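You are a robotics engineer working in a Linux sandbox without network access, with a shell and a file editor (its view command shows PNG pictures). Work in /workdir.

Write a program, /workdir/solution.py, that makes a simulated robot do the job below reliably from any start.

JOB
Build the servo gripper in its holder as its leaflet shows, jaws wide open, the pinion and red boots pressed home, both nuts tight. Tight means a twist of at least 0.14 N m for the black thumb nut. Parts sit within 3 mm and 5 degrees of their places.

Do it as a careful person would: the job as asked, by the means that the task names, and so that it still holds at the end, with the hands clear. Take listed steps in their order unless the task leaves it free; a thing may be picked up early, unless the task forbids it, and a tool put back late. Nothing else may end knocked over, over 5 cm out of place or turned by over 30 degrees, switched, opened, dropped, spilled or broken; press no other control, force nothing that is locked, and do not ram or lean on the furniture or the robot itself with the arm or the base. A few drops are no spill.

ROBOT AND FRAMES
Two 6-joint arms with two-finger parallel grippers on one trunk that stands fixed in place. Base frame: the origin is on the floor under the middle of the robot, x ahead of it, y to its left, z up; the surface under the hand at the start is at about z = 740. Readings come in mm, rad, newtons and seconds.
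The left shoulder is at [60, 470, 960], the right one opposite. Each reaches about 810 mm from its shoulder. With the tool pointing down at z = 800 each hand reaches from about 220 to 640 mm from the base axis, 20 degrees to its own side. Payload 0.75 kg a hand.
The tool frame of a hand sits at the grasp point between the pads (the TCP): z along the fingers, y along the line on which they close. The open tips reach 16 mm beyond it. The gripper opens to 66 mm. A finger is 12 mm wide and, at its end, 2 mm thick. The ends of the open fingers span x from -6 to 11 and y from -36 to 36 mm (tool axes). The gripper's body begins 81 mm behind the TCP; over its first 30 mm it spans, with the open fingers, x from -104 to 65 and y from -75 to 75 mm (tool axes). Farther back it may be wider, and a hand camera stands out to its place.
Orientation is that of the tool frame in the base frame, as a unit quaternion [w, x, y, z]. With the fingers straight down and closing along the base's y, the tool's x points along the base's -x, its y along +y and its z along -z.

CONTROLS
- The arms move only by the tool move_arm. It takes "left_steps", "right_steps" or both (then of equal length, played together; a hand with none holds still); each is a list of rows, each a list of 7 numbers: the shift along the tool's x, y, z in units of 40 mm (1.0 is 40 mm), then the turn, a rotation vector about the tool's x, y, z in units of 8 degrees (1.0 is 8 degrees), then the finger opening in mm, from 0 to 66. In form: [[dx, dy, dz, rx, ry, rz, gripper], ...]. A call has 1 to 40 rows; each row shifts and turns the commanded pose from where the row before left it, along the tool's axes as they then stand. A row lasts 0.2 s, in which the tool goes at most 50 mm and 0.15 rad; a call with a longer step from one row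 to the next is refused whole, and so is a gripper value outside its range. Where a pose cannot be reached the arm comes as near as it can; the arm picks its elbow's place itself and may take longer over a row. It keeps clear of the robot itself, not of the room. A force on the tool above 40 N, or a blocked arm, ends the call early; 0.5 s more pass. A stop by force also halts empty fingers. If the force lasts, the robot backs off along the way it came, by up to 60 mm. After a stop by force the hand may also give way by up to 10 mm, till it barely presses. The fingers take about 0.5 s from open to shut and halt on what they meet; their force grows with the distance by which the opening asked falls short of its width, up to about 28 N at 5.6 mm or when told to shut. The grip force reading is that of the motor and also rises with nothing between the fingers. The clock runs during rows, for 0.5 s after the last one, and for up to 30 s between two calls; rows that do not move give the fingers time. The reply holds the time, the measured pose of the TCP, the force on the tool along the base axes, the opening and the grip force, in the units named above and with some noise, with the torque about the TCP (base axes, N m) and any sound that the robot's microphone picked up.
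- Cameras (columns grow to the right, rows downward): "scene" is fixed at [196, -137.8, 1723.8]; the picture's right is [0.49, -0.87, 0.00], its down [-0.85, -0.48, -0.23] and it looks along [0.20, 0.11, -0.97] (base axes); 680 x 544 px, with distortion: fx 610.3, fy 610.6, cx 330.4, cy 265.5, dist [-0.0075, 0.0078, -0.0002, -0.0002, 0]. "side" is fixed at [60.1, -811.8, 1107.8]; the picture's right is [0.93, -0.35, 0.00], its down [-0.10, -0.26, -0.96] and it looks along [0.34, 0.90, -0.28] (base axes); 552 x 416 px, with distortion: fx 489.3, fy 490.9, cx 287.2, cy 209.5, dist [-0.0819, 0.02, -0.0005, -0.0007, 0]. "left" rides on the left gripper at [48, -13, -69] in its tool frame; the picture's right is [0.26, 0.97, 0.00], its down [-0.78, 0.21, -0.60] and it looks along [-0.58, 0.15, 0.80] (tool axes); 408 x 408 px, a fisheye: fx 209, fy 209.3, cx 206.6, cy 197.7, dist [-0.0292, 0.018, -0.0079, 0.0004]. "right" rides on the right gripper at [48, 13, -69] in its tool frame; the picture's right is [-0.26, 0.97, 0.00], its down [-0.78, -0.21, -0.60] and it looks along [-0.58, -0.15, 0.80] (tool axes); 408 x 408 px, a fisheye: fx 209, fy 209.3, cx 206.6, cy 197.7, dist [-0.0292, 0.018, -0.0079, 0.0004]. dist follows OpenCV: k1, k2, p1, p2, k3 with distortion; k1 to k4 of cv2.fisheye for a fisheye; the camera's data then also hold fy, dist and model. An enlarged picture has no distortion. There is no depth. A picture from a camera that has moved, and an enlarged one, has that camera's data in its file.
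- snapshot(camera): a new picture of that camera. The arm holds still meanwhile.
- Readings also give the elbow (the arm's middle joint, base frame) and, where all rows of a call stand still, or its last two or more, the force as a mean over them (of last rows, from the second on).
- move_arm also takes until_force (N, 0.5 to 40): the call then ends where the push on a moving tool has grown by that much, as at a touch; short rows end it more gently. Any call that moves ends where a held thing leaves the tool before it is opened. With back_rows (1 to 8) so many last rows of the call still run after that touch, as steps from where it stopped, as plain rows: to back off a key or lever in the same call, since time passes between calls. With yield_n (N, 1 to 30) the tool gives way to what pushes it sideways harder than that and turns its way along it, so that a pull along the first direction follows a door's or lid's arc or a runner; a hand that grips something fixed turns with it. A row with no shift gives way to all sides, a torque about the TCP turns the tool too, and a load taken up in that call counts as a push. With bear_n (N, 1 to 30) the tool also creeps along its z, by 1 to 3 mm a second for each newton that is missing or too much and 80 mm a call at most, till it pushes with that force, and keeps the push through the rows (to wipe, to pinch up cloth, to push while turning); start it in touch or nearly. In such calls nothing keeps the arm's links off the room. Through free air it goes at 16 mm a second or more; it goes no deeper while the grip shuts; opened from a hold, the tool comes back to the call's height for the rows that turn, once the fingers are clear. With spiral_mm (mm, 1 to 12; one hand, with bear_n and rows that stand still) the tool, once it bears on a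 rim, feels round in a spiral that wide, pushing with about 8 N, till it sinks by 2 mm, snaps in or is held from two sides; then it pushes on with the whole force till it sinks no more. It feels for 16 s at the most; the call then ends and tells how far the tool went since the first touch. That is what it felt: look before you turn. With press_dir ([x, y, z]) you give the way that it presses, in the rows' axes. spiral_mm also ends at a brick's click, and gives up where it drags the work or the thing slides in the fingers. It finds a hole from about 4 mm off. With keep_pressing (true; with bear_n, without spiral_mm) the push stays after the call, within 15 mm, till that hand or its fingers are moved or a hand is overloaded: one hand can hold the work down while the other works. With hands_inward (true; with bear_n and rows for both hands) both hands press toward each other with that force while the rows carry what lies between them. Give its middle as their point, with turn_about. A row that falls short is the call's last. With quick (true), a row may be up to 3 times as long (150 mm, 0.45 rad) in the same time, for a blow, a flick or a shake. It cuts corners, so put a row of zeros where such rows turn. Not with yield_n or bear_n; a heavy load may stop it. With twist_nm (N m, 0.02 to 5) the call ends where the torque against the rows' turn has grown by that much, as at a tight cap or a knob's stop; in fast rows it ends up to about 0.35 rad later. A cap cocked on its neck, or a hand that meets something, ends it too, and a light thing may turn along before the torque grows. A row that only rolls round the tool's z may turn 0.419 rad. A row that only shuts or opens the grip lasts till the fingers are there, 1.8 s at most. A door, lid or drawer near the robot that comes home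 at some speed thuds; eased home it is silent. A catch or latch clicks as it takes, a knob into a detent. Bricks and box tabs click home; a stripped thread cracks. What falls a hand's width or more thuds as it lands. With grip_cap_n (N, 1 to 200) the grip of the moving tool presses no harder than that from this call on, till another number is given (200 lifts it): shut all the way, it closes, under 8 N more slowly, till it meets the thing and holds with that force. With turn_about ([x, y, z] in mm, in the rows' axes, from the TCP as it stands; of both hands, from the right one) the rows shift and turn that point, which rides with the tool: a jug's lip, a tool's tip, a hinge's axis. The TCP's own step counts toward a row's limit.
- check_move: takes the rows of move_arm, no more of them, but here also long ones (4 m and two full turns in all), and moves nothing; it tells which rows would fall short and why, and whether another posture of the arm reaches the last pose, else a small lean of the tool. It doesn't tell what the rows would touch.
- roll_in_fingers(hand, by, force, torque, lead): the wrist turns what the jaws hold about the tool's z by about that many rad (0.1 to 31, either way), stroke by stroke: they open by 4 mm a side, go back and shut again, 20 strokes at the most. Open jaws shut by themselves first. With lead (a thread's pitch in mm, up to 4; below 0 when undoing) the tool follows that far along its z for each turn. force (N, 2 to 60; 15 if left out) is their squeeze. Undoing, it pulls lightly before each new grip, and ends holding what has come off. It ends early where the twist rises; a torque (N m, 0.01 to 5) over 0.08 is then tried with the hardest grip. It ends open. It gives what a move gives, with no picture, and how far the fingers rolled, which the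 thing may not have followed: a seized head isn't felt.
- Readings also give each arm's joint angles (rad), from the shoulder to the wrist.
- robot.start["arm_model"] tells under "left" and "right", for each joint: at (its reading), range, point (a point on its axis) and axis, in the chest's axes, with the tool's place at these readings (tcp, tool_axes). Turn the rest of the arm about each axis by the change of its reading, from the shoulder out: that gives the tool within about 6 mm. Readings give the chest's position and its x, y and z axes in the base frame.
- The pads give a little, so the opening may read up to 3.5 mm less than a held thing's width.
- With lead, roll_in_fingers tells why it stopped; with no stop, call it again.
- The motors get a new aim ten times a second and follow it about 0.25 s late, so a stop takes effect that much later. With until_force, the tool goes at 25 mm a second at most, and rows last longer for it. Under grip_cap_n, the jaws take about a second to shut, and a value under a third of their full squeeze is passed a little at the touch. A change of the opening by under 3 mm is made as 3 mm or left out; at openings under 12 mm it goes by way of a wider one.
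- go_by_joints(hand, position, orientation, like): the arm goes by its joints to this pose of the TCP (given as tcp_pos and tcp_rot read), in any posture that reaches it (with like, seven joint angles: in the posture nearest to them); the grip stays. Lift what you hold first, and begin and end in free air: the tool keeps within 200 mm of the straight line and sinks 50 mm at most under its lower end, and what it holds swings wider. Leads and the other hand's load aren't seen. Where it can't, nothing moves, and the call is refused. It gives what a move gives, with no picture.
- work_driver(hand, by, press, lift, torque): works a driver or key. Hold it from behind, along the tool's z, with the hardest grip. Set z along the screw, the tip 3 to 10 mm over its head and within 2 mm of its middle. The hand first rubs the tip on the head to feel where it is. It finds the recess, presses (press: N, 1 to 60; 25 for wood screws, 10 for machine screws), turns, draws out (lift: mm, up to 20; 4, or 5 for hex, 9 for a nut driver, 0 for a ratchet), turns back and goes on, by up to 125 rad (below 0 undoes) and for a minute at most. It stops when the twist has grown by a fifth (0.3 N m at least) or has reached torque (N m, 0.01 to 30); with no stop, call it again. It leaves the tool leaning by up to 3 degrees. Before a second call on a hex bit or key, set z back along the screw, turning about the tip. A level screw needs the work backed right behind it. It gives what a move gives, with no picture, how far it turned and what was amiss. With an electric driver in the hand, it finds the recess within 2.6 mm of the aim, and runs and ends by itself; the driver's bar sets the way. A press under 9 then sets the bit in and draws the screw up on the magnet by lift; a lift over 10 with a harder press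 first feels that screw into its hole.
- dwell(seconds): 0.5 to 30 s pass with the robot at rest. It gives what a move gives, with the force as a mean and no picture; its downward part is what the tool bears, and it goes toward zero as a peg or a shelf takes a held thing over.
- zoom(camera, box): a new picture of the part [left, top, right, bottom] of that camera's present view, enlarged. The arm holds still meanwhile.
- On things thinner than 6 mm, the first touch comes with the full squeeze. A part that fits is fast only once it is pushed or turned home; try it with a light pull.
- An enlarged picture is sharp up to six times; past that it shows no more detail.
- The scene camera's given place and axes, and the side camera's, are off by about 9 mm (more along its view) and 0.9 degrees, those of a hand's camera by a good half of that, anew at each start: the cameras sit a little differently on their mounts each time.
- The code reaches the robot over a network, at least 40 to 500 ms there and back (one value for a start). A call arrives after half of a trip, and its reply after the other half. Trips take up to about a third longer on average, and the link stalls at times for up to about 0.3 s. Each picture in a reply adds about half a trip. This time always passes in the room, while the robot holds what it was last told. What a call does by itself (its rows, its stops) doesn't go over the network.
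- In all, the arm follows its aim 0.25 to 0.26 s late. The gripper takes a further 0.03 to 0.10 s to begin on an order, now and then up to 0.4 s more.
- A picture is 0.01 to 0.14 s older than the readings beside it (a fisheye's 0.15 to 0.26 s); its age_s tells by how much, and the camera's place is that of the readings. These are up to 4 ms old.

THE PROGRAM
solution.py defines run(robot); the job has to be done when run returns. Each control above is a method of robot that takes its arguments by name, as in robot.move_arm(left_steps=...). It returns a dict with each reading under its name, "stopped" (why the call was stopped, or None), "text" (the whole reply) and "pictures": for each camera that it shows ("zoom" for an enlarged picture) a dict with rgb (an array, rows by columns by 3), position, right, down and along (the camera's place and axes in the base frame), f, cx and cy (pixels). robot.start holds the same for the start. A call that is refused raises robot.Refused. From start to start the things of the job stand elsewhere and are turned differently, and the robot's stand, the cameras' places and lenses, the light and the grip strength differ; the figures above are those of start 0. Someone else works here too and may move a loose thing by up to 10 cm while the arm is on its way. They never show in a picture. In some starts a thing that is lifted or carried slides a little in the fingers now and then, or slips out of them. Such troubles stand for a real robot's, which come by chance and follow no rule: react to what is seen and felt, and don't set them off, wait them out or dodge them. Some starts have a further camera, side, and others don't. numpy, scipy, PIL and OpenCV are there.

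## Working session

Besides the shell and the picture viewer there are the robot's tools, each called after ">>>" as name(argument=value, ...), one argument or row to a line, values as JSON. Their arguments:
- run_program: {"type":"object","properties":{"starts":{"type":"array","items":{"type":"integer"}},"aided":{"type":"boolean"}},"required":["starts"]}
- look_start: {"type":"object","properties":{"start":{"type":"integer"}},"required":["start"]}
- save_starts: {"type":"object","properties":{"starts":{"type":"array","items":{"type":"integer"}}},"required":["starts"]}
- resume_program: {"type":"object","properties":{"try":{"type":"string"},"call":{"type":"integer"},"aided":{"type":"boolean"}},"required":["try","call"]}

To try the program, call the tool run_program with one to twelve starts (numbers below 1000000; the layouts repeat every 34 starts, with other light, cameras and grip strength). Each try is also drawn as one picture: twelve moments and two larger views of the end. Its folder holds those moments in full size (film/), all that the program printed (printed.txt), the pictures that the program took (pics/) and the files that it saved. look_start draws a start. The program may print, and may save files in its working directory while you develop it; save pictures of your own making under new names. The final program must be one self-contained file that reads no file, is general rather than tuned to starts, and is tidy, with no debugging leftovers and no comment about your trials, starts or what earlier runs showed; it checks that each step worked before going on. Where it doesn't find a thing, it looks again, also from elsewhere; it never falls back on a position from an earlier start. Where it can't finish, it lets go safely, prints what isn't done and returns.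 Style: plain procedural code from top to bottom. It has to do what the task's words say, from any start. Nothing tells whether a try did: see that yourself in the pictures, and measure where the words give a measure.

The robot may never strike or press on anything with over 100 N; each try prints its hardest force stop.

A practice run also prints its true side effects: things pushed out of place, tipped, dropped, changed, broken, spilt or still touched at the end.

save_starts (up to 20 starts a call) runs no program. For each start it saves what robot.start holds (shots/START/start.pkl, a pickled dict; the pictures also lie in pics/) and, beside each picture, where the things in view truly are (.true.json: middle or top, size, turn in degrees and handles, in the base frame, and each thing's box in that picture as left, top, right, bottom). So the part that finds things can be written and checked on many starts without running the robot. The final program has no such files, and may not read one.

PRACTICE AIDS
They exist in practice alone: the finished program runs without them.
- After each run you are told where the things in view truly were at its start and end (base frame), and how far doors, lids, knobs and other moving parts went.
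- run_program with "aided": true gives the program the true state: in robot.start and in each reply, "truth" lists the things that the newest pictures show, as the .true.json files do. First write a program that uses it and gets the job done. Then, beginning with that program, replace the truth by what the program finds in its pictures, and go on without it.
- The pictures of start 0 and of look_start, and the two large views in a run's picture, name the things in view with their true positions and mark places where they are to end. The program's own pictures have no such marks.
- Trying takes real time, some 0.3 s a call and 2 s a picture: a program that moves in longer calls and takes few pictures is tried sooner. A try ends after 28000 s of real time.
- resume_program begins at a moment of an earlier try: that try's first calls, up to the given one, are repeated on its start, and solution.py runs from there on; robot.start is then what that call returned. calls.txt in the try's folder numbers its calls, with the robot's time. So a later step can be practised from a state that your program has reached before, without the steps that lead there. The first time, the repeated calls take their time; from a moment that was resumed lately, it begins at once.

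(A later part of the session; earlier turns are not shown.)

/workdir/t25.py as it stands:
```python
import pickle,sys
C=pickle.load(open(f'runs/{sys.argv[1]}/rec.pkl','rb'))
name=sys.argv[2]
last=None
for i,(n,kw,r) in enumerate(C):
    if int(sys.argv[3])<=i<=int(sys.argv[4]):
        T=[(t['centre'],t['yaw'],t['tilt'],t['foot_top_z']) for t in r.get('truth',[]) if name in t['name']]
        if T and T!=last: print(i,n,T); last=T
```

>>> run_program(
  starts=[322,341,343,345,346,348,350,352,354,355,357,358],
  aided=true,
)

```text
start 322: the program ran to its end; ended at 1403 s after 1002 calls; force stops 0; side effects: none; picture: runs/050_start322/film.png
truly, at the start (base frame, mm): gripper servo middle [423.0, -5.0, 761.0], turned 169.0 degrees; guide plate middle [350.0, -173.0, 746.0], turned 14.0 degrees; gripper cover middle [543.0, -205.0, 744.0], turned 175.0 degrees; rack jaw middle [333.0, 43.0, 765.0], turned -29.0 degrees; rack jaw middle [461.0, -191.0, 765.0], turned 167.0 degrees; pinion middle [647.0, -167.0, 752.0], turned -160.0 degrees; finger boot middle [609.0, -259.0, 749.0], turned -62.0 degrees; black thumb nut middle [465.0, 53.0, 748.0], turned 105.0 degrees; finger boot middle [390.0, -86.0, 749.0], turned 79.0 degrees; black thumb nut middle [559.0, 98.0, 748.0], turned -64.0 degrees; battery middle [378.0, -325.0, 747.0], turned -86.0 degrees; battery middle [336.0, -325.0, 747.0], turned -93.0 degrees; yellow gear motor middle [455.0, -325.0, 751.0], turned -90.0 degrees; rover wheel middle [456.0, -405.0, 771.0], turned 0.0 degrees; bumper middle [353.0, -435.0, 749.0], turned -96.0 degrees; controller deck middle [596.0, -346.0, 750.0], turned -93.0 degrees
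truly, at the end (base frame, mm): gripper servo middle [535.0, -65.0, 769.0], turned -91.0 degrees; guide plate middle [535.0, -55.0, 792.0], turned -91.0 degrees; gripper cover middle [534.0, -55.0, 802.0], turned 89.0 degrees; rack jaw middle [529.0, -40.0, 814.0], turned 89.0 degrees; rack jaw middle [541.0, -70.0, 814.0], turned -90.0 degrees; pinion middle [535.0, -55.0, 798.0], turned -150.0 degrees; finger boot middle [535.0, -15.0, 831.0], turned -91.0 degrees; black thumb nut middle [568.0, -55.0, 814.0], turned 108.0 degrees; finger boot middle [535.0, -95.0, 831.0], turned -90.0 degrees; black thumb nut middle [502.0, -55.0, 814.0], turned -121.0 degrees; bumper middle [353.0, -435.0, 749.0], turned -96.0 degrees; spacer sleeve middle [360.0, -520.0, 754.0], turned 90.0 degrees; spacer sleeve middle [366.0, -570.0, 754.0], turned 90.0 degrees; rover wheel middle [456.0, -405.0, 771.0], turned 0.0 degrees; battery middle [336.0, -325.0, 747.0], turned -93.0 degrees; spacer sleeve middle [360.0, -620.0, 754.0], turned 90.0 degrees
The gripper is built.

start 341: the program ran to its end; ended at 1808 s after 999 calls; force stops 0; side effects: none; picture: runs/050_start341/film.png
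truly, at the start (base frame, mm): gripper servo middle [393.0, -128.0, 761.0], turned -44.0 degrees; guide plate middle [536.0, 136.0, 746.0], turned -98.0 degrees; gripper cover middle [528.0, -142.0, 744.0], turned -18.0 degrees; rack jaw middle [572.0, 13.0, 765.0], turned -103.0 degrees; rack jaw middle [288.0, 150.0, 765.0], turned -150.0 degrees; pinion middle [453.0, -147.0, 752.0], turned -161.0 degrees; finger boot middle [596.0, -90.0, 749.0], turned -62.0 degrees; black thumb nut middle [292.0, -197.0, 748.0], turned -3.0 degrees; finger boot middle [274.0, -40.0, 749.0], turned -42.0 degrees; black thumb nut middle [268.0, -138.0, 748.0], turned 146.0 degrees; battery middle [328.0, -275.0, 747.0], turned -86.0 degrees; yellow gear motor middle [405.0, -275.0, 751.0], turned -90.0 degrees; battery middle [286.0, -275.0, 747.0], turned -93.0 degrees; gripper housing middle [485.0, -5.0, 778.0], turned -90.0 degrees; rover wheel middle [406.0, -355.0, 771.0], turned 0.0 degrees; bumper middle [303.0, -385.0, 749.0], turned -96.0 degrees
truly, at the end (base frame, mm): gripper servo middle [485.0, -15.0, 769.0], turned -90.0 degrees; guide plate middle [485.0, -5.0, 792.0], turned -90.0 degrees; gripper cover middle [484.0, -5.0, 802.0], turned -90.0 degrees; rack jaw middle [479.0, 11.0, 814.0], turned 90.0 degrees; rack jaw middle [491.0, -19.0, 814.0], turned -90.0 degrees; pinion middle [485.0, -5.0, 798.0], turned -105.0 degrees; finger boot middle [485.0, 36.0, 831.0], turned 90.0 degrees; black thumb nut middle [518.0, -5.0, 814.0], turned 135.0 degrees; finger boot middle [485.0, -44.0, 831.0], turned -90.0 degrees; black thumb nut middle [452.0, -5.0, 814.0], turned -31.0 degrees; spacer sleeve middle [310.0, -470.0, 754.0], turned 90.0 degrees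; spacer sleeve middle [316.0, -520.0, 754.0], turned 90.0 degrees; bumper middle [303.0, -385.0, 749.0], turned -96.0 degrees; spacer sleeve middle [310.0, -570.0, 754.0], turned 90.0 degrees; rover wheel middle [406.0, -355.0, 771.0], turned 0.0 degrees; rover chassis middle [480.0, -520.0, 780.0], turned -90.0 degrees
The gripper is built.

start 343: the program ran to its end; ended at 1302 s after 882 calls; force stops 0; side effects: none; picture: runs/050_start343/film.png
truly, at the start (base frame, mm): gripper servo middle [372.0, 76.0, 761.0], turned -143.0 degrees; guide plate middle [597.0, -35.0, 746.0], turned -62.0 degrees; gripper cover middle [371.0, 242.0, 744.0], turned 56.0 degrees; rack jaw middle [595.0, 208.0, 765.0], turned -149.0 degrees; rack jaw middle [428.0, -77.0, 765.0], turned -157.0 degrees; pinion middle [314.0, -39.0, 752.0], turned -87.0 degrees; finger boot middle [421.0, 164.0, 749.0], turned -95.0 degrees; black thumb nut middle [304.0, 151.0, 748.0], turned -122.0 degrees; finger boot middle [513.0, 234.0, 749.0], turned 177.0 degrees; black thumb nut middle [452.0, 77.0, 748.0], turned 27.0 degrees; battery middle [336.0, -175.0, 747.0], turned -93.0 degrees; battery middle [378.0, -175.0, 747.0], turned -86.0 degrees; yellow gear motor middle [455.0, -175.0, 751.0], turned -90.0 degrees; gripper housing middle [535.0, 95.0, 778.0], turned -90.0 degrees; rover wheel middle [456.0, -255.0, 771.0], turned 0.0 degrees; bumper middle [353.0, -285.0, 749.0], turned -96.0 degrees
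truly, at the end (base frame, mm): gripper servo middle [535.0, 85.0, 769.0], turned -90.0 degrees; guide plate middle [535.0, 95.0, 792.0], turned -89.0 degrees; gripper cover middle [534.0, 95.0, 802.0], turned -90.0 degrees; rack jaw middle [541.0, 80.0, 814.0], turned -90.0 degrees; rack jaw middle [529.0, 110.0, 814.0], turned 91.0 degrees; pinion middle [535.0, 95.0, 798.0], turned -31.0 degrees; finger boot middle [535.0, 55.0, 831.0], turned 90.0 degrees; black thumb nut middle [502.0, 95.0, 814.0], turned -136.0 degrees; finger boot middle [534.0, 135.0, 831.0], turned 92.0 degrees; black thumb nut middle [568.0, 95.0, 814.0], turned -87.0 degrees; spacer sleeve middle [360.0, -470.0, 754.0], turned 90.0 degrees; spacer sleeve middle [366.0, -420.0, 754.0], turned 90.0 degrees; spacer sleeve middle [360.0, -370.0, 754.0], turned 90.0 degrees; bumper middle [353.0, -285.0, 749.0], turned -96.0 degrees; rover chassis middle [530.0, -420.0, 780.0], turned -90.0 degrees; rover wheel middle [456.0, -255.0, 771.0], turned 0.0 degrees
The gripper is built.

start 345: the program ran to its end; ended at 1549 s after 794 calls; force stops 0; side effects: none; picture: runs/050_start345/film.png
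truly, at the start (base frame, mm): gripper servo middle [515.0, -15.0, 761.0], turned -161.0 degrees; guide plate middle [530.0, 284.0, 746.0], turned 174.0 degrees; gripper cover middle [424.0, 45.0, 744.0], turned -82.0 degrees; rack jaw middle [378.0, 118.0, 765.0], turned 25.0 degrees; rack jaw middle [295.0, 140.0, 765.0], turned 83.0 degrees; pinion middle [391.0, -44.0, 752.0], turned 114.0 degrees; finger boot middle [335.0, 5.0, 749.0], turned 18.0 degrees; black thumb nut middle [577.0, 54.0, 748.0], turned -40.0 degrees; finger boot middle [513.0, 43.0, 749.0], turned 4.0 degrees; black thumb nut middle [245.0, 263.0, 748.0], turned -110.0 degrees; battery middle [328.0, -125.0, 747.0], turned -86.0 degrees; yellow gear motor middle [405.0, -125.0, 751.0], turned -90.0 degrees; rover wheel middle [406.0, -205.0, 771.0], turned 0.0 degrees; battery middle [286.0, -125.0, 747.0], turned -93.0 degrees; bumper middle [303.0, -235.0, 749.0], turned -96.0 degrees; controller deck middle [546.0, -146.0, 750.0], turned -93.0 degrees
truly, at the end (base frame, mm): gripper servo middle [485.0, 135.0, 769.0], turned -90.0 degrees; guide plate middle [486.0, 145.0, 792.0], turned -90.0 degrees; gripper cover middle [485.0, 145.0, 802.0], turned -90.0 degrees; rack jaw middle [492.0, 130.0, 814.0], turned -89.0 degrees; rack jaw middle [479.0, 160.0, 814.0], turned 90.0 degrees; pinion middle [485.0, 145.0, 798.0], turned 75.0 degrees; finger boot middle [485.0, 185.0, 831.0], turned 90.0 degrees; black thumb nut middle [518.0, 145.0, 814.0], turned -20.0 degrees; finger boot middle [486.0, 105.0, 831.0], turned 91.0 degrees; black thumb nut middle [452.0, 145.0, 814.0], turned -89.0 degrees; spacer sleeve middle [310.0, -420.0, 754.0], turned 90.0 degrees; spacer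 sleeve middle [316.0, -370.0, 754.0], turned 90.0 degrees; spacer sleeve middle [310.0, -320.0, 754.0], turned 90.0 degrees; rover chassis middle [480.0, -370.0, 780.0], turned -90.0 degrees; bumper middle [303.0, -235.0, 749.0], turned -96.0 degrees; rover wheel middle [406.0, -205.0, 771.0], turned 0.0 degrees
The gripper is built.

start 346: the program ran to its end; ended at 1320 s after 909 calls; force stops 0; side effects: none; picture: runs/050_start346/film.png
truly, at the start (base frame, mm): gripper servo middle [284.0, -4.0, 761.0], turned 27.0 degrees; guide plate middle [410.0, 127.0, 746.0], turned -15.0 degrees; gripper cover middle [375.0, 2.0, 744.0], turned -138.0 degrees; rack jaw middle [283.0, -114.0, 765.0], turned -113.0 degrees; rack jaw middle [290.0, 87.0, 765.0], turned -107.0 degrees; pinion middle [428.0, -101.0, 752.0], turned -39.0 degrees; finger boot middle [512.0, -130.0, 749.0], turned -58.0 degrees; black thumb nut middle [551.0, 89.0, 748.0], turned -120.0 degrees; finger boot middle [583.0, 14.0, 749.0], turned 71.0 degrees; black thumb nut middle [375.0, -84.0, 748.0], turned -36.0 degrees; battery middle [328.0, -275.0, 747.0], turned -86.0 degrees; battery middle [286.0, -275.0, 747.0], turned -93.0 degrees; yellow gear motor middle [405.0, -275.0, 751.0], turned -90.0 degrees; gripper housing middle [485.0, -5.0, 778.0], turned -90.0 degrees; rover wheel middle [406.0, -355.0, 771.0], turned 0.0 degrees; bumper middle [303.0, -385.0, 749.0], turned -96.0 degrees
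truly, at the end (base frame, mm): gripper servo middle [485.0, -15.0, 769.0], turned -90.0 degrees; guide plate middle [485.0, -5.0, 792.0], turned -90.0 degrees; gripper cover middle [484.0, -5.0, 802.0], turned -90.0 degrees; rack jaw middle [479.0, 11.0, 814.0], turned 91.0 degrees; rack jaw middle [491.0, -20.0, 814.0], turned -90.0 degrees; pinion middle [485.0, -5.0, 798.0], turned -128.0 degrees; finger boot middle [485.0, 36.0, 831.0], turned 91.0 degrees; black thumb nut middle [452.0, -5.0, 814.0], turned -83.0 degrees; finger boot middle [485.0, -45.0, 831.0], turned 90.0 degrees; black thumb nut middle [518.0, -5.0, 814.0], turned -10.0 degrees; spacer sleeve middle [310.0, -470.0, 754.0], turned 90.0 degrees; spacer sleeve middle [316.0, -520.0, 754.0], turned 90.0 degrees; spacer sleeve middle [310.0, -570.0, 754.0], turned 90.0 degrees; bumper middle [303.0, -385.0, 749.0], turned -96.0 degrees; rover wheel middle [406.0, -355.0, 771.0], turned 0.0 degrees; rover chassis middle [480.0, -520.0, 780.0], turned -90.0 degrees
The gripper is built.

start 348: the program ran to its end; ended at 1244 s after 879 calls; force stops 0; side effects: none; picture: runs/050_start348/film.png
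truly, at the start (base frame, mm): gripper servo middle [370.0, 6.0, 761.0], turned 152.0 degrees; guide plate middle [502.0, 174.0, 746.0], turned -177.0 degrees; gripper cover middle [566.0, -118.0, 744.0], turned -99.0 degrees; rack jaw middle [389.0, 195.0, 765.0], turned -139.0 degrees; rack jaw middle [357.0, 111.0, 765.0], turned 41.0 degrees; pinion middle [559.0, -35.0, 752.0], turned -14.0 degrees; finger boot middle [289.0, 6.0, 749.0], turned -174.0 degrees; black thumb nut middle [384.0, -76.0, 748.0], turned 70.0 degrees; finger boot middle [370.0, -148.0, 749.0], turned -160.0 degrees; black thumb nut middle [305.0, -55.0, 748.0], turned -122.0 degrees; battery middle [328.0, -225.0, 747.0], turned -86.0 degrees; battery middle [286.0, -225.0, 747.0], turned -93.0 degrees; yellow gear motor middle [405.0, -225.0, 751.0], turned -90.0 degrees; rover wheel middle [406.0, -305.0, 771.0], turned 0.0 degrees; bumper middle [303.0, -335.0, 749.0], turned -96.0 degrees; gripper housing middle [485.0, 45.0, 778.0], turned -90.0 degrees
truly, at the end (base frame, mm): gripper servo middle [485.0, 35.0, 769.0], turned -91.0 degrees; guide plate middle [485.0, 46.0, 792.0], turned 90.0 degrees; gripper cover middle [484.0, 45.0, 802.0], turned -90.0 degrees; rack jaw middle [491.0, 31.0, 814.0], turned -90.0 degrees; rack jaw middle [479.0, 61.0, 814.0], turned 90.0 degrees; pinion middle [485.0, 45.0, 798.0], turned -15.0 degrees; finger boot middle [485.0, 86.0, 831.0], turned 90.0 degrees; black thumb nut middle [452.0, 45.0, 814.0], turned 100.0 degrees; finger boot middle [485.0, 6.0, 831.0], turned -90.0 degrees; black thumb nut middle [518.0, 45.0, 814.0], turned 177.0 degrees; spacer sleeve middle [316.0, -470.0, 754.0], turned 90.0 degrees; spacer sleeve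 middle [310.0, -520.0, 754.0], turned 90.0 degrees; spacer sleeve middle [310.0, -420.0, 754.0], turned 90.0 degrees; bumper middle [303.0, -335.0, 749.0], turned -96.0 degrees; rover chassis middle [480.0, -470.0, 780.0], turned -90.0 degrees; rover wheel middle [406.0, -305.0, 771.0], turned 0.0 degrees
The gripper is built.

start 350: the program ran to its end; ended at 1353 s after 941 calls; force stops 0; side effects: none; picture: runs/050_start350/film.png
truly, at the start (base frame, mm): gripper servo middle [537.0, -135.0, 761.0], turned 142.0 degrees; guide plate middle [469.0, 179.0, 746.0], turned -165.0 degrees; gripper cover middle [595.0, 35.0, 744.0], turned -166.0 degrees; rack jaw middle [346.0, 99.0, 765.0], turned 89.0 degrees; rack jaw middle [309.0, -38.0, 765.0], turned 118.0 degrees; pinion middle [283.0, 96.0, 752.0], turned 136.0 degrees; finger boot middle [304.0, 192.0, 749.0], turned 72.0 degrees; black thumb nut middle [575.0, 193.0, 748.0], turned 1.0 degrees; finger boot middle [509.0, -50.0, 749.0], turned 96.0 degrees; black thumb nut middle [597.0, -42.0, 748.0], turned -75.0 degrees; battery middle [328.0, -225.0, 747.0], turned -86.0 degrees; yellow gear motor middle [405.0, -225.0, 751.0], turned -90.0 degrees; battery middle [286.0, -225.0, 747.0], turned -93.0 degrees; rover wheel middle [406.0, -305.0, 771.0], turned 0.0 degrees; gripper housing middle [485.0, 45.0, 778.0], turned -90.0 degrees; bumper middle [303.0, -335.0, 749.0], turned -96.0 degrees
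truly, at the end (base frame, mm): gripper servo middle [485.0, 35.0, 769.0], turned -90.0 degrees; guide plate middle [485.0, 45.0, 792.0], turned -89.0 degrees; gripper cover middle [484.0, 45.0, 802.0], turned -90.0 degrees; rack jaw middle [491.0, 30.0, 814.0], turned -89.0 degrees; rack jaw middle [479.0, 60.0, 814.0], turned 91.0 degrees; pinion middle [485.0, 45.0, 798.0], turned -180.0 degrees; finger boot middle [485.0, 85.0, 831.0], turned 91.0 degrees; black thumb nut middle [518.0, 45.0, 814.0], turned -65.0 degrees; finger boot middle [485.0, 5.0, 831.0], turned -89.0 degrees; black thumb nut middle [452.0, 45.0, 814.0], turned -91.0 degrees; spacer sleeve middle [316.0, -470.0, 754.0], turned 90.0 degrees; spacer sleeve middle [310.0, -520.0, 754.0], turned 90.0 degrees; spacer sleeve middle [310.0, -420.0, 754.0], turned 90.0 degrees; bumper middle [303.0, -335.0, 749.0], turned -96.0 degrees; rover chassis middle [480.0, -470.0, 780.0], turned -90.0 degrees; rover wheel middle [406.0, -305.0, 771.0], turned 0.0 degrees
The gripper is built.

start 352: the program ran to its end; ended at 1432 s after 854 calls; force stops 0; side effects: none; picture: runs/050_start352/film.png
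truly, at the start (base frame, mm): gripper servo middle [301.0, -257.0, 761.0], turned 148.0 degrees; guide plate middle [557.0, 80.0, 746.0], turned 78.0 degrees; gripper cover middle [529.0, -166.0, 744.0], turned -78.0 degrees; rack jaw middle [331.0, -4.0, 765.0], turned -85.0 degrees; rack jaw middle [452.0, 85.0, 765.0], turned 73.0 degrees; pinion middle [506.0, -251.0, 752.0], turned 106.0 degrees; finger boot middle [571.0, -255.0, 749.0], turned -108.0 degrees; black thumb nut middle [569.0, -37.0, 748.0], turned -123.0 degrees; finger boot middle [375.0, -113.0, 749.0], turned 109.0 degrees; black thumb nut middle [397.0, -43.0, 748.0], turned -88.0 degrees; yellow gear motor middle [405.0, -325.0, 751.0], turned -90.0 degrees; rover wheel middle [406.0, -405.0, 771.0], turned 0.0 degrees; battery middle [328.0, -325.0, 747.0], turned -86.0 degrees; battery middle [286.0, -325.0, 747.0], turned -93.0 degrees; controller deck middle [546.0, -346.0, 750.0], turned -93.0 degrees; bumper middle [303.0, -435.0, 749.0], turned -96.0 degrees
truly, at the end (base frame, mm): gripper servo middle [485.0, -65.0, 769.0], turned -91.0 degrees; guide plate middle [486.0, -54.0, 792.0], turned 90.0 degrees; gripper cover middle [485.0, -55.0, 802.0], turned -90.0 degrees; rack jaw middle [492.0, -70.0, 814.0], turned -89.0 degrees; rack jaw middle [479.0, -39.0, 814.0], turned 91.0 degrees; pinion middle [485.0, -55.0, 798.0], turned 119.0 degrees; finger boot middle [485.0, -14.0, 831.0], turned 91.0 degrees; black thumb nut middle [452.0, -55.0, 814.0], turned 70.0 degrees; finger boot middle [486.0, -95.0, 831.0], turned -90.0 degrees; black thumb nut middle [518.0, -55.0, 814.0], turned -63.0 degrees; spacer sleeve middle [310.0, -520.0, 754.0], turned 90.0 degrees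; bumper middle [303.0, -435.0, 749.0], turned -96.0 degrees; rover wheel middle [406.0, -405.0, 771.0], turned 0.0 degrees; spacer sleeve middle [316.0, -570.0, 754.0], turned 90.0 degrees; spacer sleeve middle [310.0, -620.0, 754.0], turned 90.0 degrees; battery middle [286.0, -325.0, 747.0], turned -93.0 degrees
The gripper is built.

start 354: the program ran to its end; ended at 1519 s after 877 calls; force stops 0; side effects: none; picture: runs/050_start354/film.png
truly, at the start (base frame, mm): gripper servo middle [360.0, 112.0, 761.0], turned 131.0 degrees; guide plate middle [572.0, 237.0, 746.0], turned -72.0 degrees; gripper cover middle [314.0, -43.0, 744.0], turned -63.0 degrees; rack jaw middle [386.0, 211.0, 765.0], turned 66.0 degrees; rack jaw middle [309.0, 242.0, 765.0], turned -157.0 degrees; pinion middle [593.0, -17.0, 752.0], turned -53.0 degrees; finger boot middle [276.0, 82.0, 749.0], turned 151.0 degrees; black thumb nut middle [403.0, -60.0, 748.0], turned -95.0 degrees; finger boot middle [529.0, -28.0, 749.0], turned 174.0 degrees; black thumb nut middle [304.0, 183.0, 748.0], turned -126.0 degrees; battery middle [328.0, -175.0, 747.0], turned -86.0 degrees; yellow gear motor middle [405.0, -175.0, 751.0], turned -90.0 degrees; battery middle [286.0, -175.0, 747.0], turned -93.0 degrees; gripper housing middle [485.0, 95.0, 778.0], turned -90.0 degrees; rover wheel middle [406.0, -255.0, 771.0], turned 0.0 degrees; bumper middle [303.0, -285.0, 749.0], turned -96.0 degrees
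truly, at the end (base frame, mm): gripper servo middle [485.0, 85.0, 769.0], turned -89.0 degrees; guide plate middle [485.0, 95.0, 792.0], turned -89.0 degrees; gripper cover middle [484.0, 95.0, 802.0], turned 90.0 degrees; rack jaw middle [491.0, 81.0, 814.0], turned -89.0 degrees; rack jaw middle [479.0, 110.0, 814.0], turned 91.0 degrees; pinion middle [485.0, 95.0, 798.0], turned -15.0 degrees; finger boot middle [485.0, 56.0, 831.0], turned 91.0 degrees; black thumb nut middle [452.0, 95.0, 814.0], turned -32.0 degrees; finger boot middle [484.0, 136.0, 831.0], turned 90.0 degrees; black thumb nut middle [518.0, 95.0, 814.0], turned 108.0 degrees; spacer sleeve middle [310.0, -470.0, 754.0], turned 90.0 degrees; spacer sleeve middle [316.0, -420.0, 754.0], turned 90.0 degrees; spacer sleeve middle [310.0, -370.0, 754.0], turned 90.0 degrees; rover chassis middle [480.0, -420.0, 780.0], turned -90.0 degrees; bumper middle [303.0, -285.0, 749.0], turned -96.0 degrees; rover wheel middle [406.0, -255.0, 771.0], turned 0.0 degrees
The gripper is built.

start 355: the program ran to its end; ended at 1644 s after 909 calls; force stops 0; side effects: none; picture: runs/050_start355/film.png
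truly, at the start (base frame, mm): gripper servo middle [574.0, 47.0, 761.0], turned 17.0 degrees; guide plate middle [364.0, 0.0, 746.0], turned -96.0 degrees; gripper cover middle [428.0, -169.0, 744.0], turned -107.0 degrees; rack jaw middle [563.0, -176.0, 765.0], turned 53.0 degrees; rack jaw middle [300.0, -114.0, 765.0], turned -112.0 degrees; pinion middle [300.0, -201.0, 752.0], turned 34.0 degrees; finger boot middle [392.0, -239.0, 749.0], turned -21.0 degrees; black thumb nut middle [320.0, 114.0, 748.0], turned 141.0 degrees; finger boot middle [442.0, -270.0, 749.0], turned -92.0 degrees; black thumb nut middle [608.0, 100.0, 748.0], turned -99.0 degrees; gripper housing middle [485.0, -55.0, 778.0], turned -90.0 degrees; rover wheel middle [406.0, -405.0, 771.0], turned 0.0 degrees; yellow gear motor middle [405.0, -325.0, 751.0], turned -90.0 degrees; battery middle [328.0, -325.0, 747.0], turned -86.0 degrees; battery middle [286.0, -325.0, 747.0], turned -93.0 degrees; controller deck middle [546.0, -346.0, 750.0], turned -93.0 degrees
truly, at the end (base frame, mm): gripper servo middle [485.0, -65.0, 769.0], turned -90.0 degrees; guide plate middle [486.0, -55.0, 792.0], turned -90.0 degrees; gripper cover middle [484.0, -55.0, 802.0], turned -90.0 degrees; rack jaw middle [479.0, -40.0, 814.0], turned 90.0 degrees; rack jaw middle [491.0, -70.0, 814.0], turned -90.0 degrees; pinion middle [485.0, -55.0, 798.0], turned -47.0 degrees; finger boot middle [486.0, -95.0, 831.0], turned -90.0 degrees; black thumb nut middle [518.0, -55.0, 814.0], turned 72.0 degrees; finger boot middle [485.0, -15.0, 831.0], turned -90.0 degrees; black thumb nut middle [452.0, -55.0, 814.0], turned -117.0 degrees; spacer sleeve middle [310.0, -520.0, 754.0], turned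 90.0 degrees; bumper middle [303.0, -435.0, 749.0], turned -96.0 degrees; rover wheel middle [406.0, -405.0, 771.0], turned 0.0 degrees; spacer sleeve middle [316.0, -570.0, 754.0], turned 90.0 degrees; spacer sleeve middle [310.0, -620.0, 754.0], turned 90.0 degrees; battery middle [286.0, -325.0, 747.0], turned -93.0 degrees
The gripper is built.

start 357: the program ran to its end; ended at 2197 s after 1075 calls; force stops 0; side effects: claw housing tipped; picture: runs/050_start357/film.png
truly, at the start (base frame, mm): gripper servo middle [504.0, -93.0, 761.0], turned -35.0 degrees; guide plate middle [279.0, 49.0, 746.0], turned 179.0 degrees; gripper cover middle [419.0, 200.0, 744.0], turned 73.0 degrees; rack jaw middle [577.0, 39.0, 765.0], turned 83.0 degrees; rack jaw middle [385.0, 110.0, 765.0], turned -69.0 degrees; pinion middle [346.0, -39.0, 752.0], turned -55.0 degrees; finger boot middle [496.0, 147.0, 749.0], turned -116.0 degrees; black thumb nut middle [603.0, -91.0, 748.0], turned -37.0 degrees; finger boot middle [429.0, -135.0, 749.0], turned 83.0 degrees; black thumb nut middle [437.0, -72.0, 748.0], turned -37.0 degrees; yellow gear motor middle [405.0, -225.0, 751.0], turned -90.0 degrees; battery middle [328.0, -225.0, 747.0], turned -86.0 degrees; gripper housing middle [485.0, 45.0, 778.0], turned -90.0 degrees; battery middle [286.0, -225.0, 747.0], turned -93.0 degrees; rover wheel middle [406.0, -305.0, 771.0], turned 0.0 degrees; controller deck middle [546.0, -246.0, 750.0], turned -93.0 degrees
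truly, at the end (base frame, mm): gripper servo middle [330.0, -59.0, 782.0], turned -28.0 degrees; guide plate middle [331.0, -35.0, 783.0], turned -27.0 degrees; gripper cover middle [336.0, -26.0, 784.0], turned 153.0 degrees; rack jaw middle [336.0, -11.0, 789.0], turned 152.0 degrees; rack jaw middle [354.0, -20.0, 776.0], turned -27.0 degrees; pinion middle [334.0, -29.0, 783.0], turned -29.0 degrees; finger boot middle [496.0, 147.0, 749.0], turned -116.0 degrees; black thumb nut middle [344.0, -11.0, 817.0], turned -26.0 degrees; finger boot middle [429.0, -135.0, 749.0], turned 83.0 degrees; black thumb nut middle [342.0, -14.0, 751.0], turned -28.0 degrees; spacer sleeve middle [316.0, -470.0, 754.0], turned 90.0 degrees; spacer sleeve middle [310.0, -420.0, 754.0], turned 90.0 degrees; spacer sleeve middle [310.0, -520.0, 754.0], turned 90.0 degrees; bumper middle [303.0, -335.0, 749.0], turned -96.0 degrees; rover chassis middle [480.0, -470.0, 780.0], turned -90.0 degrees; rover wheel middle [406.0, -305.0, 771.0], turned 0.0 degrees
not built in: nut, boot, boot

start 358: the program ran to its end; ended at 1418 s after 976 calls; force stops 0; side effects: none; picture: runs/050_start358/film.png
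truly, at the start (base frame, mm): gripper servo middle [439.0, -246.0, 761.0], turned -2.0 degrees; guide plate middle [591.0, 90.0, 746.0], turned -94.0 degrees; gripper cover middle [372.0, 21.0, 744.0], turned -107.0 degrees; rack jaw middle [419.0, -53.0, 765.0], turned 171.0 degrees; rack jaw middle [320.0, -149.0, 765.0], turned 64.0 degrees; pinion middle [400.0, -174.0, 752.0], turned 126.0 degrees; finger boot middle [564.0, -190.0, 749.0], turned 145.0 degrees; black thumb nut middle [336.0, 83.0, 748.0], turned 121.0 degrees; finger boot middle [317.0, -214.0, 749.0], turned -28.0 degrees; black thumb nut middle [621.0, -239.0, 748.0], turned 163.0 degrees; yellow gear motor middle [455.0, -325.0, 751.0], turned -90.0 degrees; battery middle [378.0, -325.0, 747.0], turned -86.0 degrees; rover wheel middle [456.0, -405.0, 771.0], turned 0.0 degrees; battery middle [336.0, -325.0, 747.0], turned -93.0 degrees; gripper housing middle [535.0, -55.0, 778.0], turned -90.0 degrees; bumper middle [353.0, -435.0, 749.0], turned -96.0 degrees
truly, at the end (base frame, mm): gripper servo middle [536.0, -64.0, 769.0], turned -90.0 degrees; guide plate middle [536.0, -55.0, 792.0], turned -89.0 degrees; gripper cover middle [535.0, -55.0, 802.0], turned -91.0 degrees; rack jaw middle [529.0, -40.0, 814.0], turned 91.0 degrees; rack jaw middle [542.0, -70.0, 814.0], turned -89.0 degrees; pinion middle [536.0, -54.0, 798.0], turned -31.0 degrees; finger boot middle [535.0, -15.0, 831.0], turned -89.0 degrees; black thumb nut middle [568.0, -55.0, 814.0], turned 41.0 degrees; finger boot middle [536.0, -95.0, 831.0], turned -90.0 degrees; black thumb nut middle [502.0, -55.0, 814.0], turned -99.0 degrees; bumper middle [353.0, -435.0, 749.0], turned -96.0 degrees; spacer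 sleeve middle [360.0, -520.0, 754.0], turned 90.0 degrees; spacer sleeve middle [366.0, -570.0, 754.0], turned 90.0 degrees; rover wheel middle [456.0, -405.0, 771.0], turned 0.0 degrees; battery middle [336.0, -325.0, 747.0], turned -93.0 degrees; spacer sleeve middle [360.0, -620.0, 754.0], turned 90.0 degrees
The gripper is built.
```

```bash
cd /workdir && grep -E "STEP|FAILED|SLIPPED|END|Error|drag|felt|on the stud|tighten|TEXT|SHORT" runs/050_start357/log.txt | cut -c1-230 | tail -32; python3 t25.py 050_start357 cover 380 1075 | cut -c1-100 | awk '{split($0,a,","); print}' | tail -22
```

```text
608 1202 TRAVEL SHORT None (array([0.3 , 7.01, 10.57]), array([0.02, -0.01, -0. ]))
616 1216 TRAVEL SHORT None (array([1.42, -2.66, 13.8 ]), array([-0.02, -0.02, -0. ]))
646 1283 TRAVEL SHORT None (array([-2.96, -5.62, 12.64]), array([-0.02, -0.02, -0. ]))
676 1349 TRAVEL SHORT None (array([-0.07, -3.29, 17.01]), array([-0.03, -0.02, 0. ]))
687 1373 TRAVEL SHORT None (array([-1.29, 5. , 12.03]), array([0.02, -0.01, 0. ]))
706 1415 TRAVEL SHORT None (array([-2.4 , -3.04, 16.26]), array([-0.02, -0.02, -0. ]))
717 1439 TRAVEL SHORT None (array([1.08, 2.79, 12.85]), array([0.02, -0.02, 0.01]))
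736 1480 TRAVEL SHORT None (array([-0.28, -3.24, 12.53]), array([-0.03, -0.02, -0. ]))
747 1505 TRAVEL SHORT None (array([-1.07, 3.48, 12.61]), array([0.02, -0.02, 0.01]))
758 1533 TRAVEL SHORT None (array([-1.14, 8.03, 10.14]), array([0.03, -0.02, 0.01]))
766 1546 TRAVEL SHORT None (array([-2.31, -1.55, 18.83]), array([-0.02, -0.02, -0. ]))
772 1556 drag nut inf None
779 1601 TRAVEL SHORT None (array([-1.46, -2.59, 14.02]), array([-0.02, -0.02, -0. ]))
785 1611 drag nut inf None
792 1655 TRAVEL SHORT None (array([-0.13, -3.23, 12.5 ]), array([-0.02, -0.02, -0. ]))
827 1735 TRAVEL SHORT None (array([-2.21, -1.24, 14.44]), array([-0.03, -0.02, -0. ]))
870 1812 felt [-5.2 2.9 11.1] height 19.0
870 1812 on the stud False [0.6 5.2 19. 0.7 -1.6 -0.5] [([458.0, 46.0, 834.0], -114.0, 1, [825.0, 842.0]), ([443.0, -18.0, 828.0], 139.0, 1, [820.0, 837.0])]
892 1840 felt [-5.2 2.9 11.1] height 19.0
892 1840 on the stud False [1.4 5.4 19. 0.2 -2. -1.8] [([458.0, 45.0, 834.0], -116.0, 1, [825.0, 842.0]), ([443.0, -19.0, 829.0], 140.0, 1, [821.0, 837.0])]
914 1867 felt [-5.2 2.9 11.1] height 19.0
914 1867 on the stud False [2.3 3.2 19. -0.1 -1.5 0.6] [([456.0, 44.0, 834.0], -113.0, 1, [825.0, 842.0]), ([442.0, -21.0, 829.0], 145.0, 1, [820.0, 837.0])]
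936 1895 felt [-5.1 2.9 10.9] height 18.8
936 1895 on the stud False [3.1 1.9 18.8 -0.2 -0.9 1.3] [([455.0, 43.0, 834.0], -112.0, 1, [825.0, 842.0]), ([442.0, -22.0, 828.0], 149.0, 1, [820.0, 837.0])]
959 1923 felt [-7.2 4.4 15.6] height 23.8
959 1923 on the stud False [4.4 2. 23.8 0.2 -1.6 -0.3] [([455.0, 43.0, 834.0], -114.0, 2, [825.0, 842.0]), ([443.0, -22.0, 829.0], 149.0, 2, [821.0, 837.0])]
964 1929 BUILD FAILED nut held [([454.0, 42.0, 834.0], -114.0, 1, [826.0, 842.0]), ([442.0, -23.0, 828.0], 149.0, 1, [820.0, 836.0])]
970 1950 TRAVEL SHORT None (array([-6.25, 11.66, -21.79]), array([0.04, 0.02, -0.01]))
991 1996 TRAVEL SHORT None (array([1.41, -4.65, 13.11]), array([-0.02, -0.02, 0. ]))
1002 2021 TRAVEL SHORT None (array([-1.93, 2. , 13.26]), array([0.03, -0.02, 0. ]))
1067 2178 TRAVEL SHORT None (array([-2.41, 6.09, 11.78]), array([0.03, -0.01, 0. ]))
1075 2197 END cpu 541
932 move_arm [([448.0, 11.0, 816.0], -11.0, 1, [812.0, 821.0])]
941 move_arm [([448.0, 11.0, 816.0], -11.0, 0, [812.0, 820.0])]
942 move_arm [([447.0, 11.0, 816.0], -11.0, 0, [812.0, 820.0])]
947 move_arm [([447.0, 10.0, 816.0], -11.0, 0, [812.0, 820.0])]
955 move_arm [([448.0, 10.0, 816.0], -11.0, 0, [812.0, 820.0])]
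957 zoom [([449.0, 11.0, 816.0], -11.0, 2, [811.0, 822.0])]
959 zoom [([449.0, 10.0, 816.0], -11.0, 2, [811.0, 822.0])]
960 move_arm [([448.0, 10.0, 816.0], -11.0, 1, [812.0, 821.0])]
961 move_arm [([448.0, 10.0, 816.0], -11.0, 0, [812.0, 820.0])]
963 zoom [([448.0, 10.0, 816.0], -11.0, 1, [812.0, 820.0])]
964 zoom [([448.0, 10.0, 816.0], -11.0, 0, [812.0, 820.0])]
965 move_arm [([448.0, 10.0, 816.0], -11.0, 1, [812.0, 821.0])]
966 move_arm [([448.0, 10.0, 816.0], -11.0, 1, [812.0, 820.0])]
967 move_arm [([437.0, 14.0, 819.0], -12.0, 5, [812.0, 827.0])]
968 move_arm [([435.0, 17.0, 844.0], -13.0, 10, [832.0, 856.0])]
969 move_arm [([335.0, -25.0, 784.0], 155.0, 89, [742.0, 826.0])]
970 move_arm [([335.0, -25.0, 784.0], 154.0, 89, [742.0, 826.0])]
973 move_arm [([334.0, -25.0, 784.0], 154.0, 89, [742.0, 826.0])]
974 move_arm [([335.0, -24.0, 785.0], 154.0, 88, [742.0, 827.0])]
975 move_arm [([335.0, -25.0, 784.0], 154.0, 89, [742.0, 826.0])]
977 move_arm [([336.0, -25.0, 784.0], 153.0, 89, [742.0, 826.0])]
978 move_arm [([336.0, -26.0, 784.0], 153.0, 89, [742.0, 826.0])]
```

```bash
cd /workdir && grep -n -E "STEP|FAILED|SLIPPED|felt|on the stud|tighten|TEXT" runs/050_start357/log.txt | cut -c1-230 | head -24; python3 t25.py 050_start357 cover 300 800 | cut -c1-100 | awk '{k=$3 $4 $5; print}' | tail -32
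```

```text
102:98 201 STEP servo [([485.0, 35.0, 769.0], -90.0, 0, [748.0, 790.0])] [([485.0, 45.0, 778.0], -90.0, 0, [744.0, 813.0])]
144:143 278 STEP plate [([485.0, 46.0, 792.0], -90.0, 0, [785.0, 798.0])] [([485.0, 46.0, 778.0], -90.0, 0, [744.0, 813.0])]
182:180 346 TEXT heard: snap
188:189 356 STEP pinion [([485.0, 46.0, 798.0], -134.0, 0, [785.0, 810.0])] [([485.0, 46.0, 778.0], -90.0, 0, [744.0, 813.0])]
239:240 449 STEP rack [([577.0, 39.0, 765.0], 83.0, 0, [740.0, 790.0]), ([491.0, 30.0, 814.0], -90.0, 0, [789.0, 839.0])] []
282:282 524 STEP rack [([478.0, 60.0, 814.0], 91.0, 0, [789.0, 839.0]), ([490.0, 30.0, 814.0], -90.0, 0, [789.0, 839.0])] []
321:325 593 STEP cover [([484.0, 46.0, 802.0], 90.0, 0, [798.0, 806.0])] [([484.0, 46.0, 778.0], -90.0, 0, [744.0, 813.0])]
351:354 655 felt [0. -0. -0.] height 6.6
352:354 655 on the stud True [-0.4 -0.1 6.6 -0.7 0.2 0.5] [([603.0, -91.0, 748.0], -37.0, 0, [740.0, 756.0]), ([518.0, 45.0, 820.0], -69.0, 0, [812.0, 828.0])]
360:364 676 tighten left at [0. 0. 11.] z [0.34 0. -0.94] x [-0.94 0. -0.34] [-282.5 -397.5] 6.0
445:494 970 STEP nut [([603.0, -91.0, 748.0], -37.0, 0, [740.0, 756.0]), ([518.0, 45.0, 814.0], -130.0, 0, [806.0, 822.0])] [([485.0, 45.0, 778.0], -91.0, 0, [744.0, 813.0])]
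484:533 1032 felt [0. 0. -0.] height 6.8
485:533 1032 on the stud True [-0.6 -0.4 6.8 0.9 0.5 1.4] [([452.0, 46.0, 820.0], -3.0, 1, [812.0, 828.0]), ([518.0, 46.0, 814.0], -121.0, 0, [806.0, 822.0])]
495:548 1065 BUILD FAILED nut loose [([457.0, 46.0, 832.0], -41.0, 11, [822.0, 843.0]), ([520.0, 46.0, 814.0], -118.0, 11, [804.0, 825.0])]
719:870 1812 felt [-5.2 2.9 11.1] height 19.0
720:870 1812 on the stud False [0.6 5.2 19. 0.7 -1.6 -0.5] [([458.0, 46.0, 834.0], -114.0, 1, [825.0, 842.0]), ([443.0, -18.0, 828.0], 139.0, 1, [820.0, 837.0])]
740:892 1840 felt [-5.2 2.9 11.1] height 19.0
741:892 1840 on the stud False [1.4 5.4 19. 0.2 -2. -1.8] [([458.0, 45.0, 834.0], -116.0, 1, [825.0, 842.0]), ([443.0, -19.0, 829.0], 140.0, 1, [821.0, 837.0])]
761:914 1867 felt [-5.2 2.9 11.1] height 19.0
762:914 1867 on the stud False [2.3 3.2 19. -0.1 -1.5 0.6] [([456.0, 44.0, 834.0], -113.0, 1, [825.0, 842.0]), ([442.0, -21.0, 829.0], 145.0, 1, [820.0, 837.0])]
782:936 1895 felt [-5.1 2.9 10.9] height 18.8
783:936 1895 on the stud False [3.1 1.9 18.8 -0.2 -0.9 1.3] [([455.0, 43.0, 834.0], -112.0, 1, [825.0, 842.0]), ([442.0, -22.0, 828.0], 149.0, 1, [820.0, 837.0])]
804:959 1923 felt [-7.2 4.4 15.6] height 23.8
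805:959 1923 on the stud False [4.4 2. 23.8 0.2 -1.6 -0.3] [([455.0, 43.0, 834.0], -114.0, 2, [825.0, 842.0]), ([443.0, -22.0, 829.0], 149.0, 2, [821.0, 837.0])]
421 move_arm [([486.0, 45.0, 802.0], 90.0, 0, [798.0, 806.0])]
424 move_arm [([485.0, 46.0, 802.0], 90.0, 0, [798.0, 806.0])]
425 move_arm [([485.0, 46.0, 802.0], 89.0, 0, [798.0, 806.0])]
434 move_arm [([486.0, 45.0, 802.0], 89.0, 0, [798.0, 806.0])]
436 move_arm [([486.0, 45.0, 802.0], 90.0, 0, [798.0, 807.0])]
437 move_arm [([486.0, 45.0, 802.0], 90.0, 0, [798.0, 806.0])]
441 move_arm [([485.0, 45.0, 802.0], 89.0, 0, [798.0, 806.0])]
443 move_arm [([486.0, 45.0, 802.0], 89.0, 0, [798.0, 806.0])]
445 move_arm [([485.0, 45.0, 802.0], 89.0, 0, [798.0, 806.0])]
446 move_arm [([486.0, 45.0, 802.0], 89.0, 0, [798.0, 806.0])]
450 move_arm [([486.0, 44.0, 802.0], 90.0, 1, [798.0, 807.0])]
451 move_arm [([486.0, 45.0, 802.0], 90.0, 0, [798.0, 806.0])]
453 move_arm [([485.0, 45.0, 802.0], 90.0, 0, [798.0, 806.0])]
454 move_arm [([486.0, 45.0, 802.0], 90.0, 0, [798.0, 806.0])]
460 move_arm [([485.0, 44.0, 804.0], 89.0, 1, [799.0, 809.0])]
461 move_arm [([485.0, 45.0, 802.0], 89.0, 0, [798.0, 806.0])]
464 move_arm [([485.0, 46.0, 802.0], 89.0, 0, [798.0, 806.0])]
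467 move_arm [([485.0, 45.0, 802.0], 89.0, 0, [798.0, 806.0])]
468 move_arm [([486.0, 45.0, 802.0], 89.0, 0, [798.0, 807.0])]
469 move_arm [([486.0, 45.0, 802.0], 89.0, 0, [798.0, 806.0])]
474 move_arm [([486.0, 45.0, 802.0], 90.0, 0, [798.0, 806.0])]
477 move_arm [([485.0, 46.0, 802.0], 89.0, 0, [798.0, 806.0])]
481 move_arm [([486.0, 45.0, 802.0], 90.0, 0, [798.0, 806.0])]
482 move_arm [([485.0, 46.0, 802.0], 89.0, 0, [798.0, 806.0])]
491 move_arm [([485.0, 45.0, 802.0], 89.0, 0, [798.0, 806.0])]
498 move_arm [([484.0, 45.0, 802.0], 89.0, 0, [798.0, 806.0])]
529 move_arm [([485.0, 45.0, 802.0], 89.0, 1, [798.0, 807.0])]
530 move_arm [([485.0, 46.0, 802.0], 89.0, 0, [798.0, 806.0])]
534 move_arm [([485.0, 47.0, 803.0], 89.0, 2, [798.0, 808.0])]
535 move_arm [([489.0, 47.0, 813.0], 89.0, 5, [804.0, 821.0])]
536 move_arm [([485.0, 46.0, 809.0], 89.0, 11, [797.0, 821.0])]
555 move_arm [([485.0, 46.0, 809.0], 89.0, 11, [797.0, 820.0])]
```

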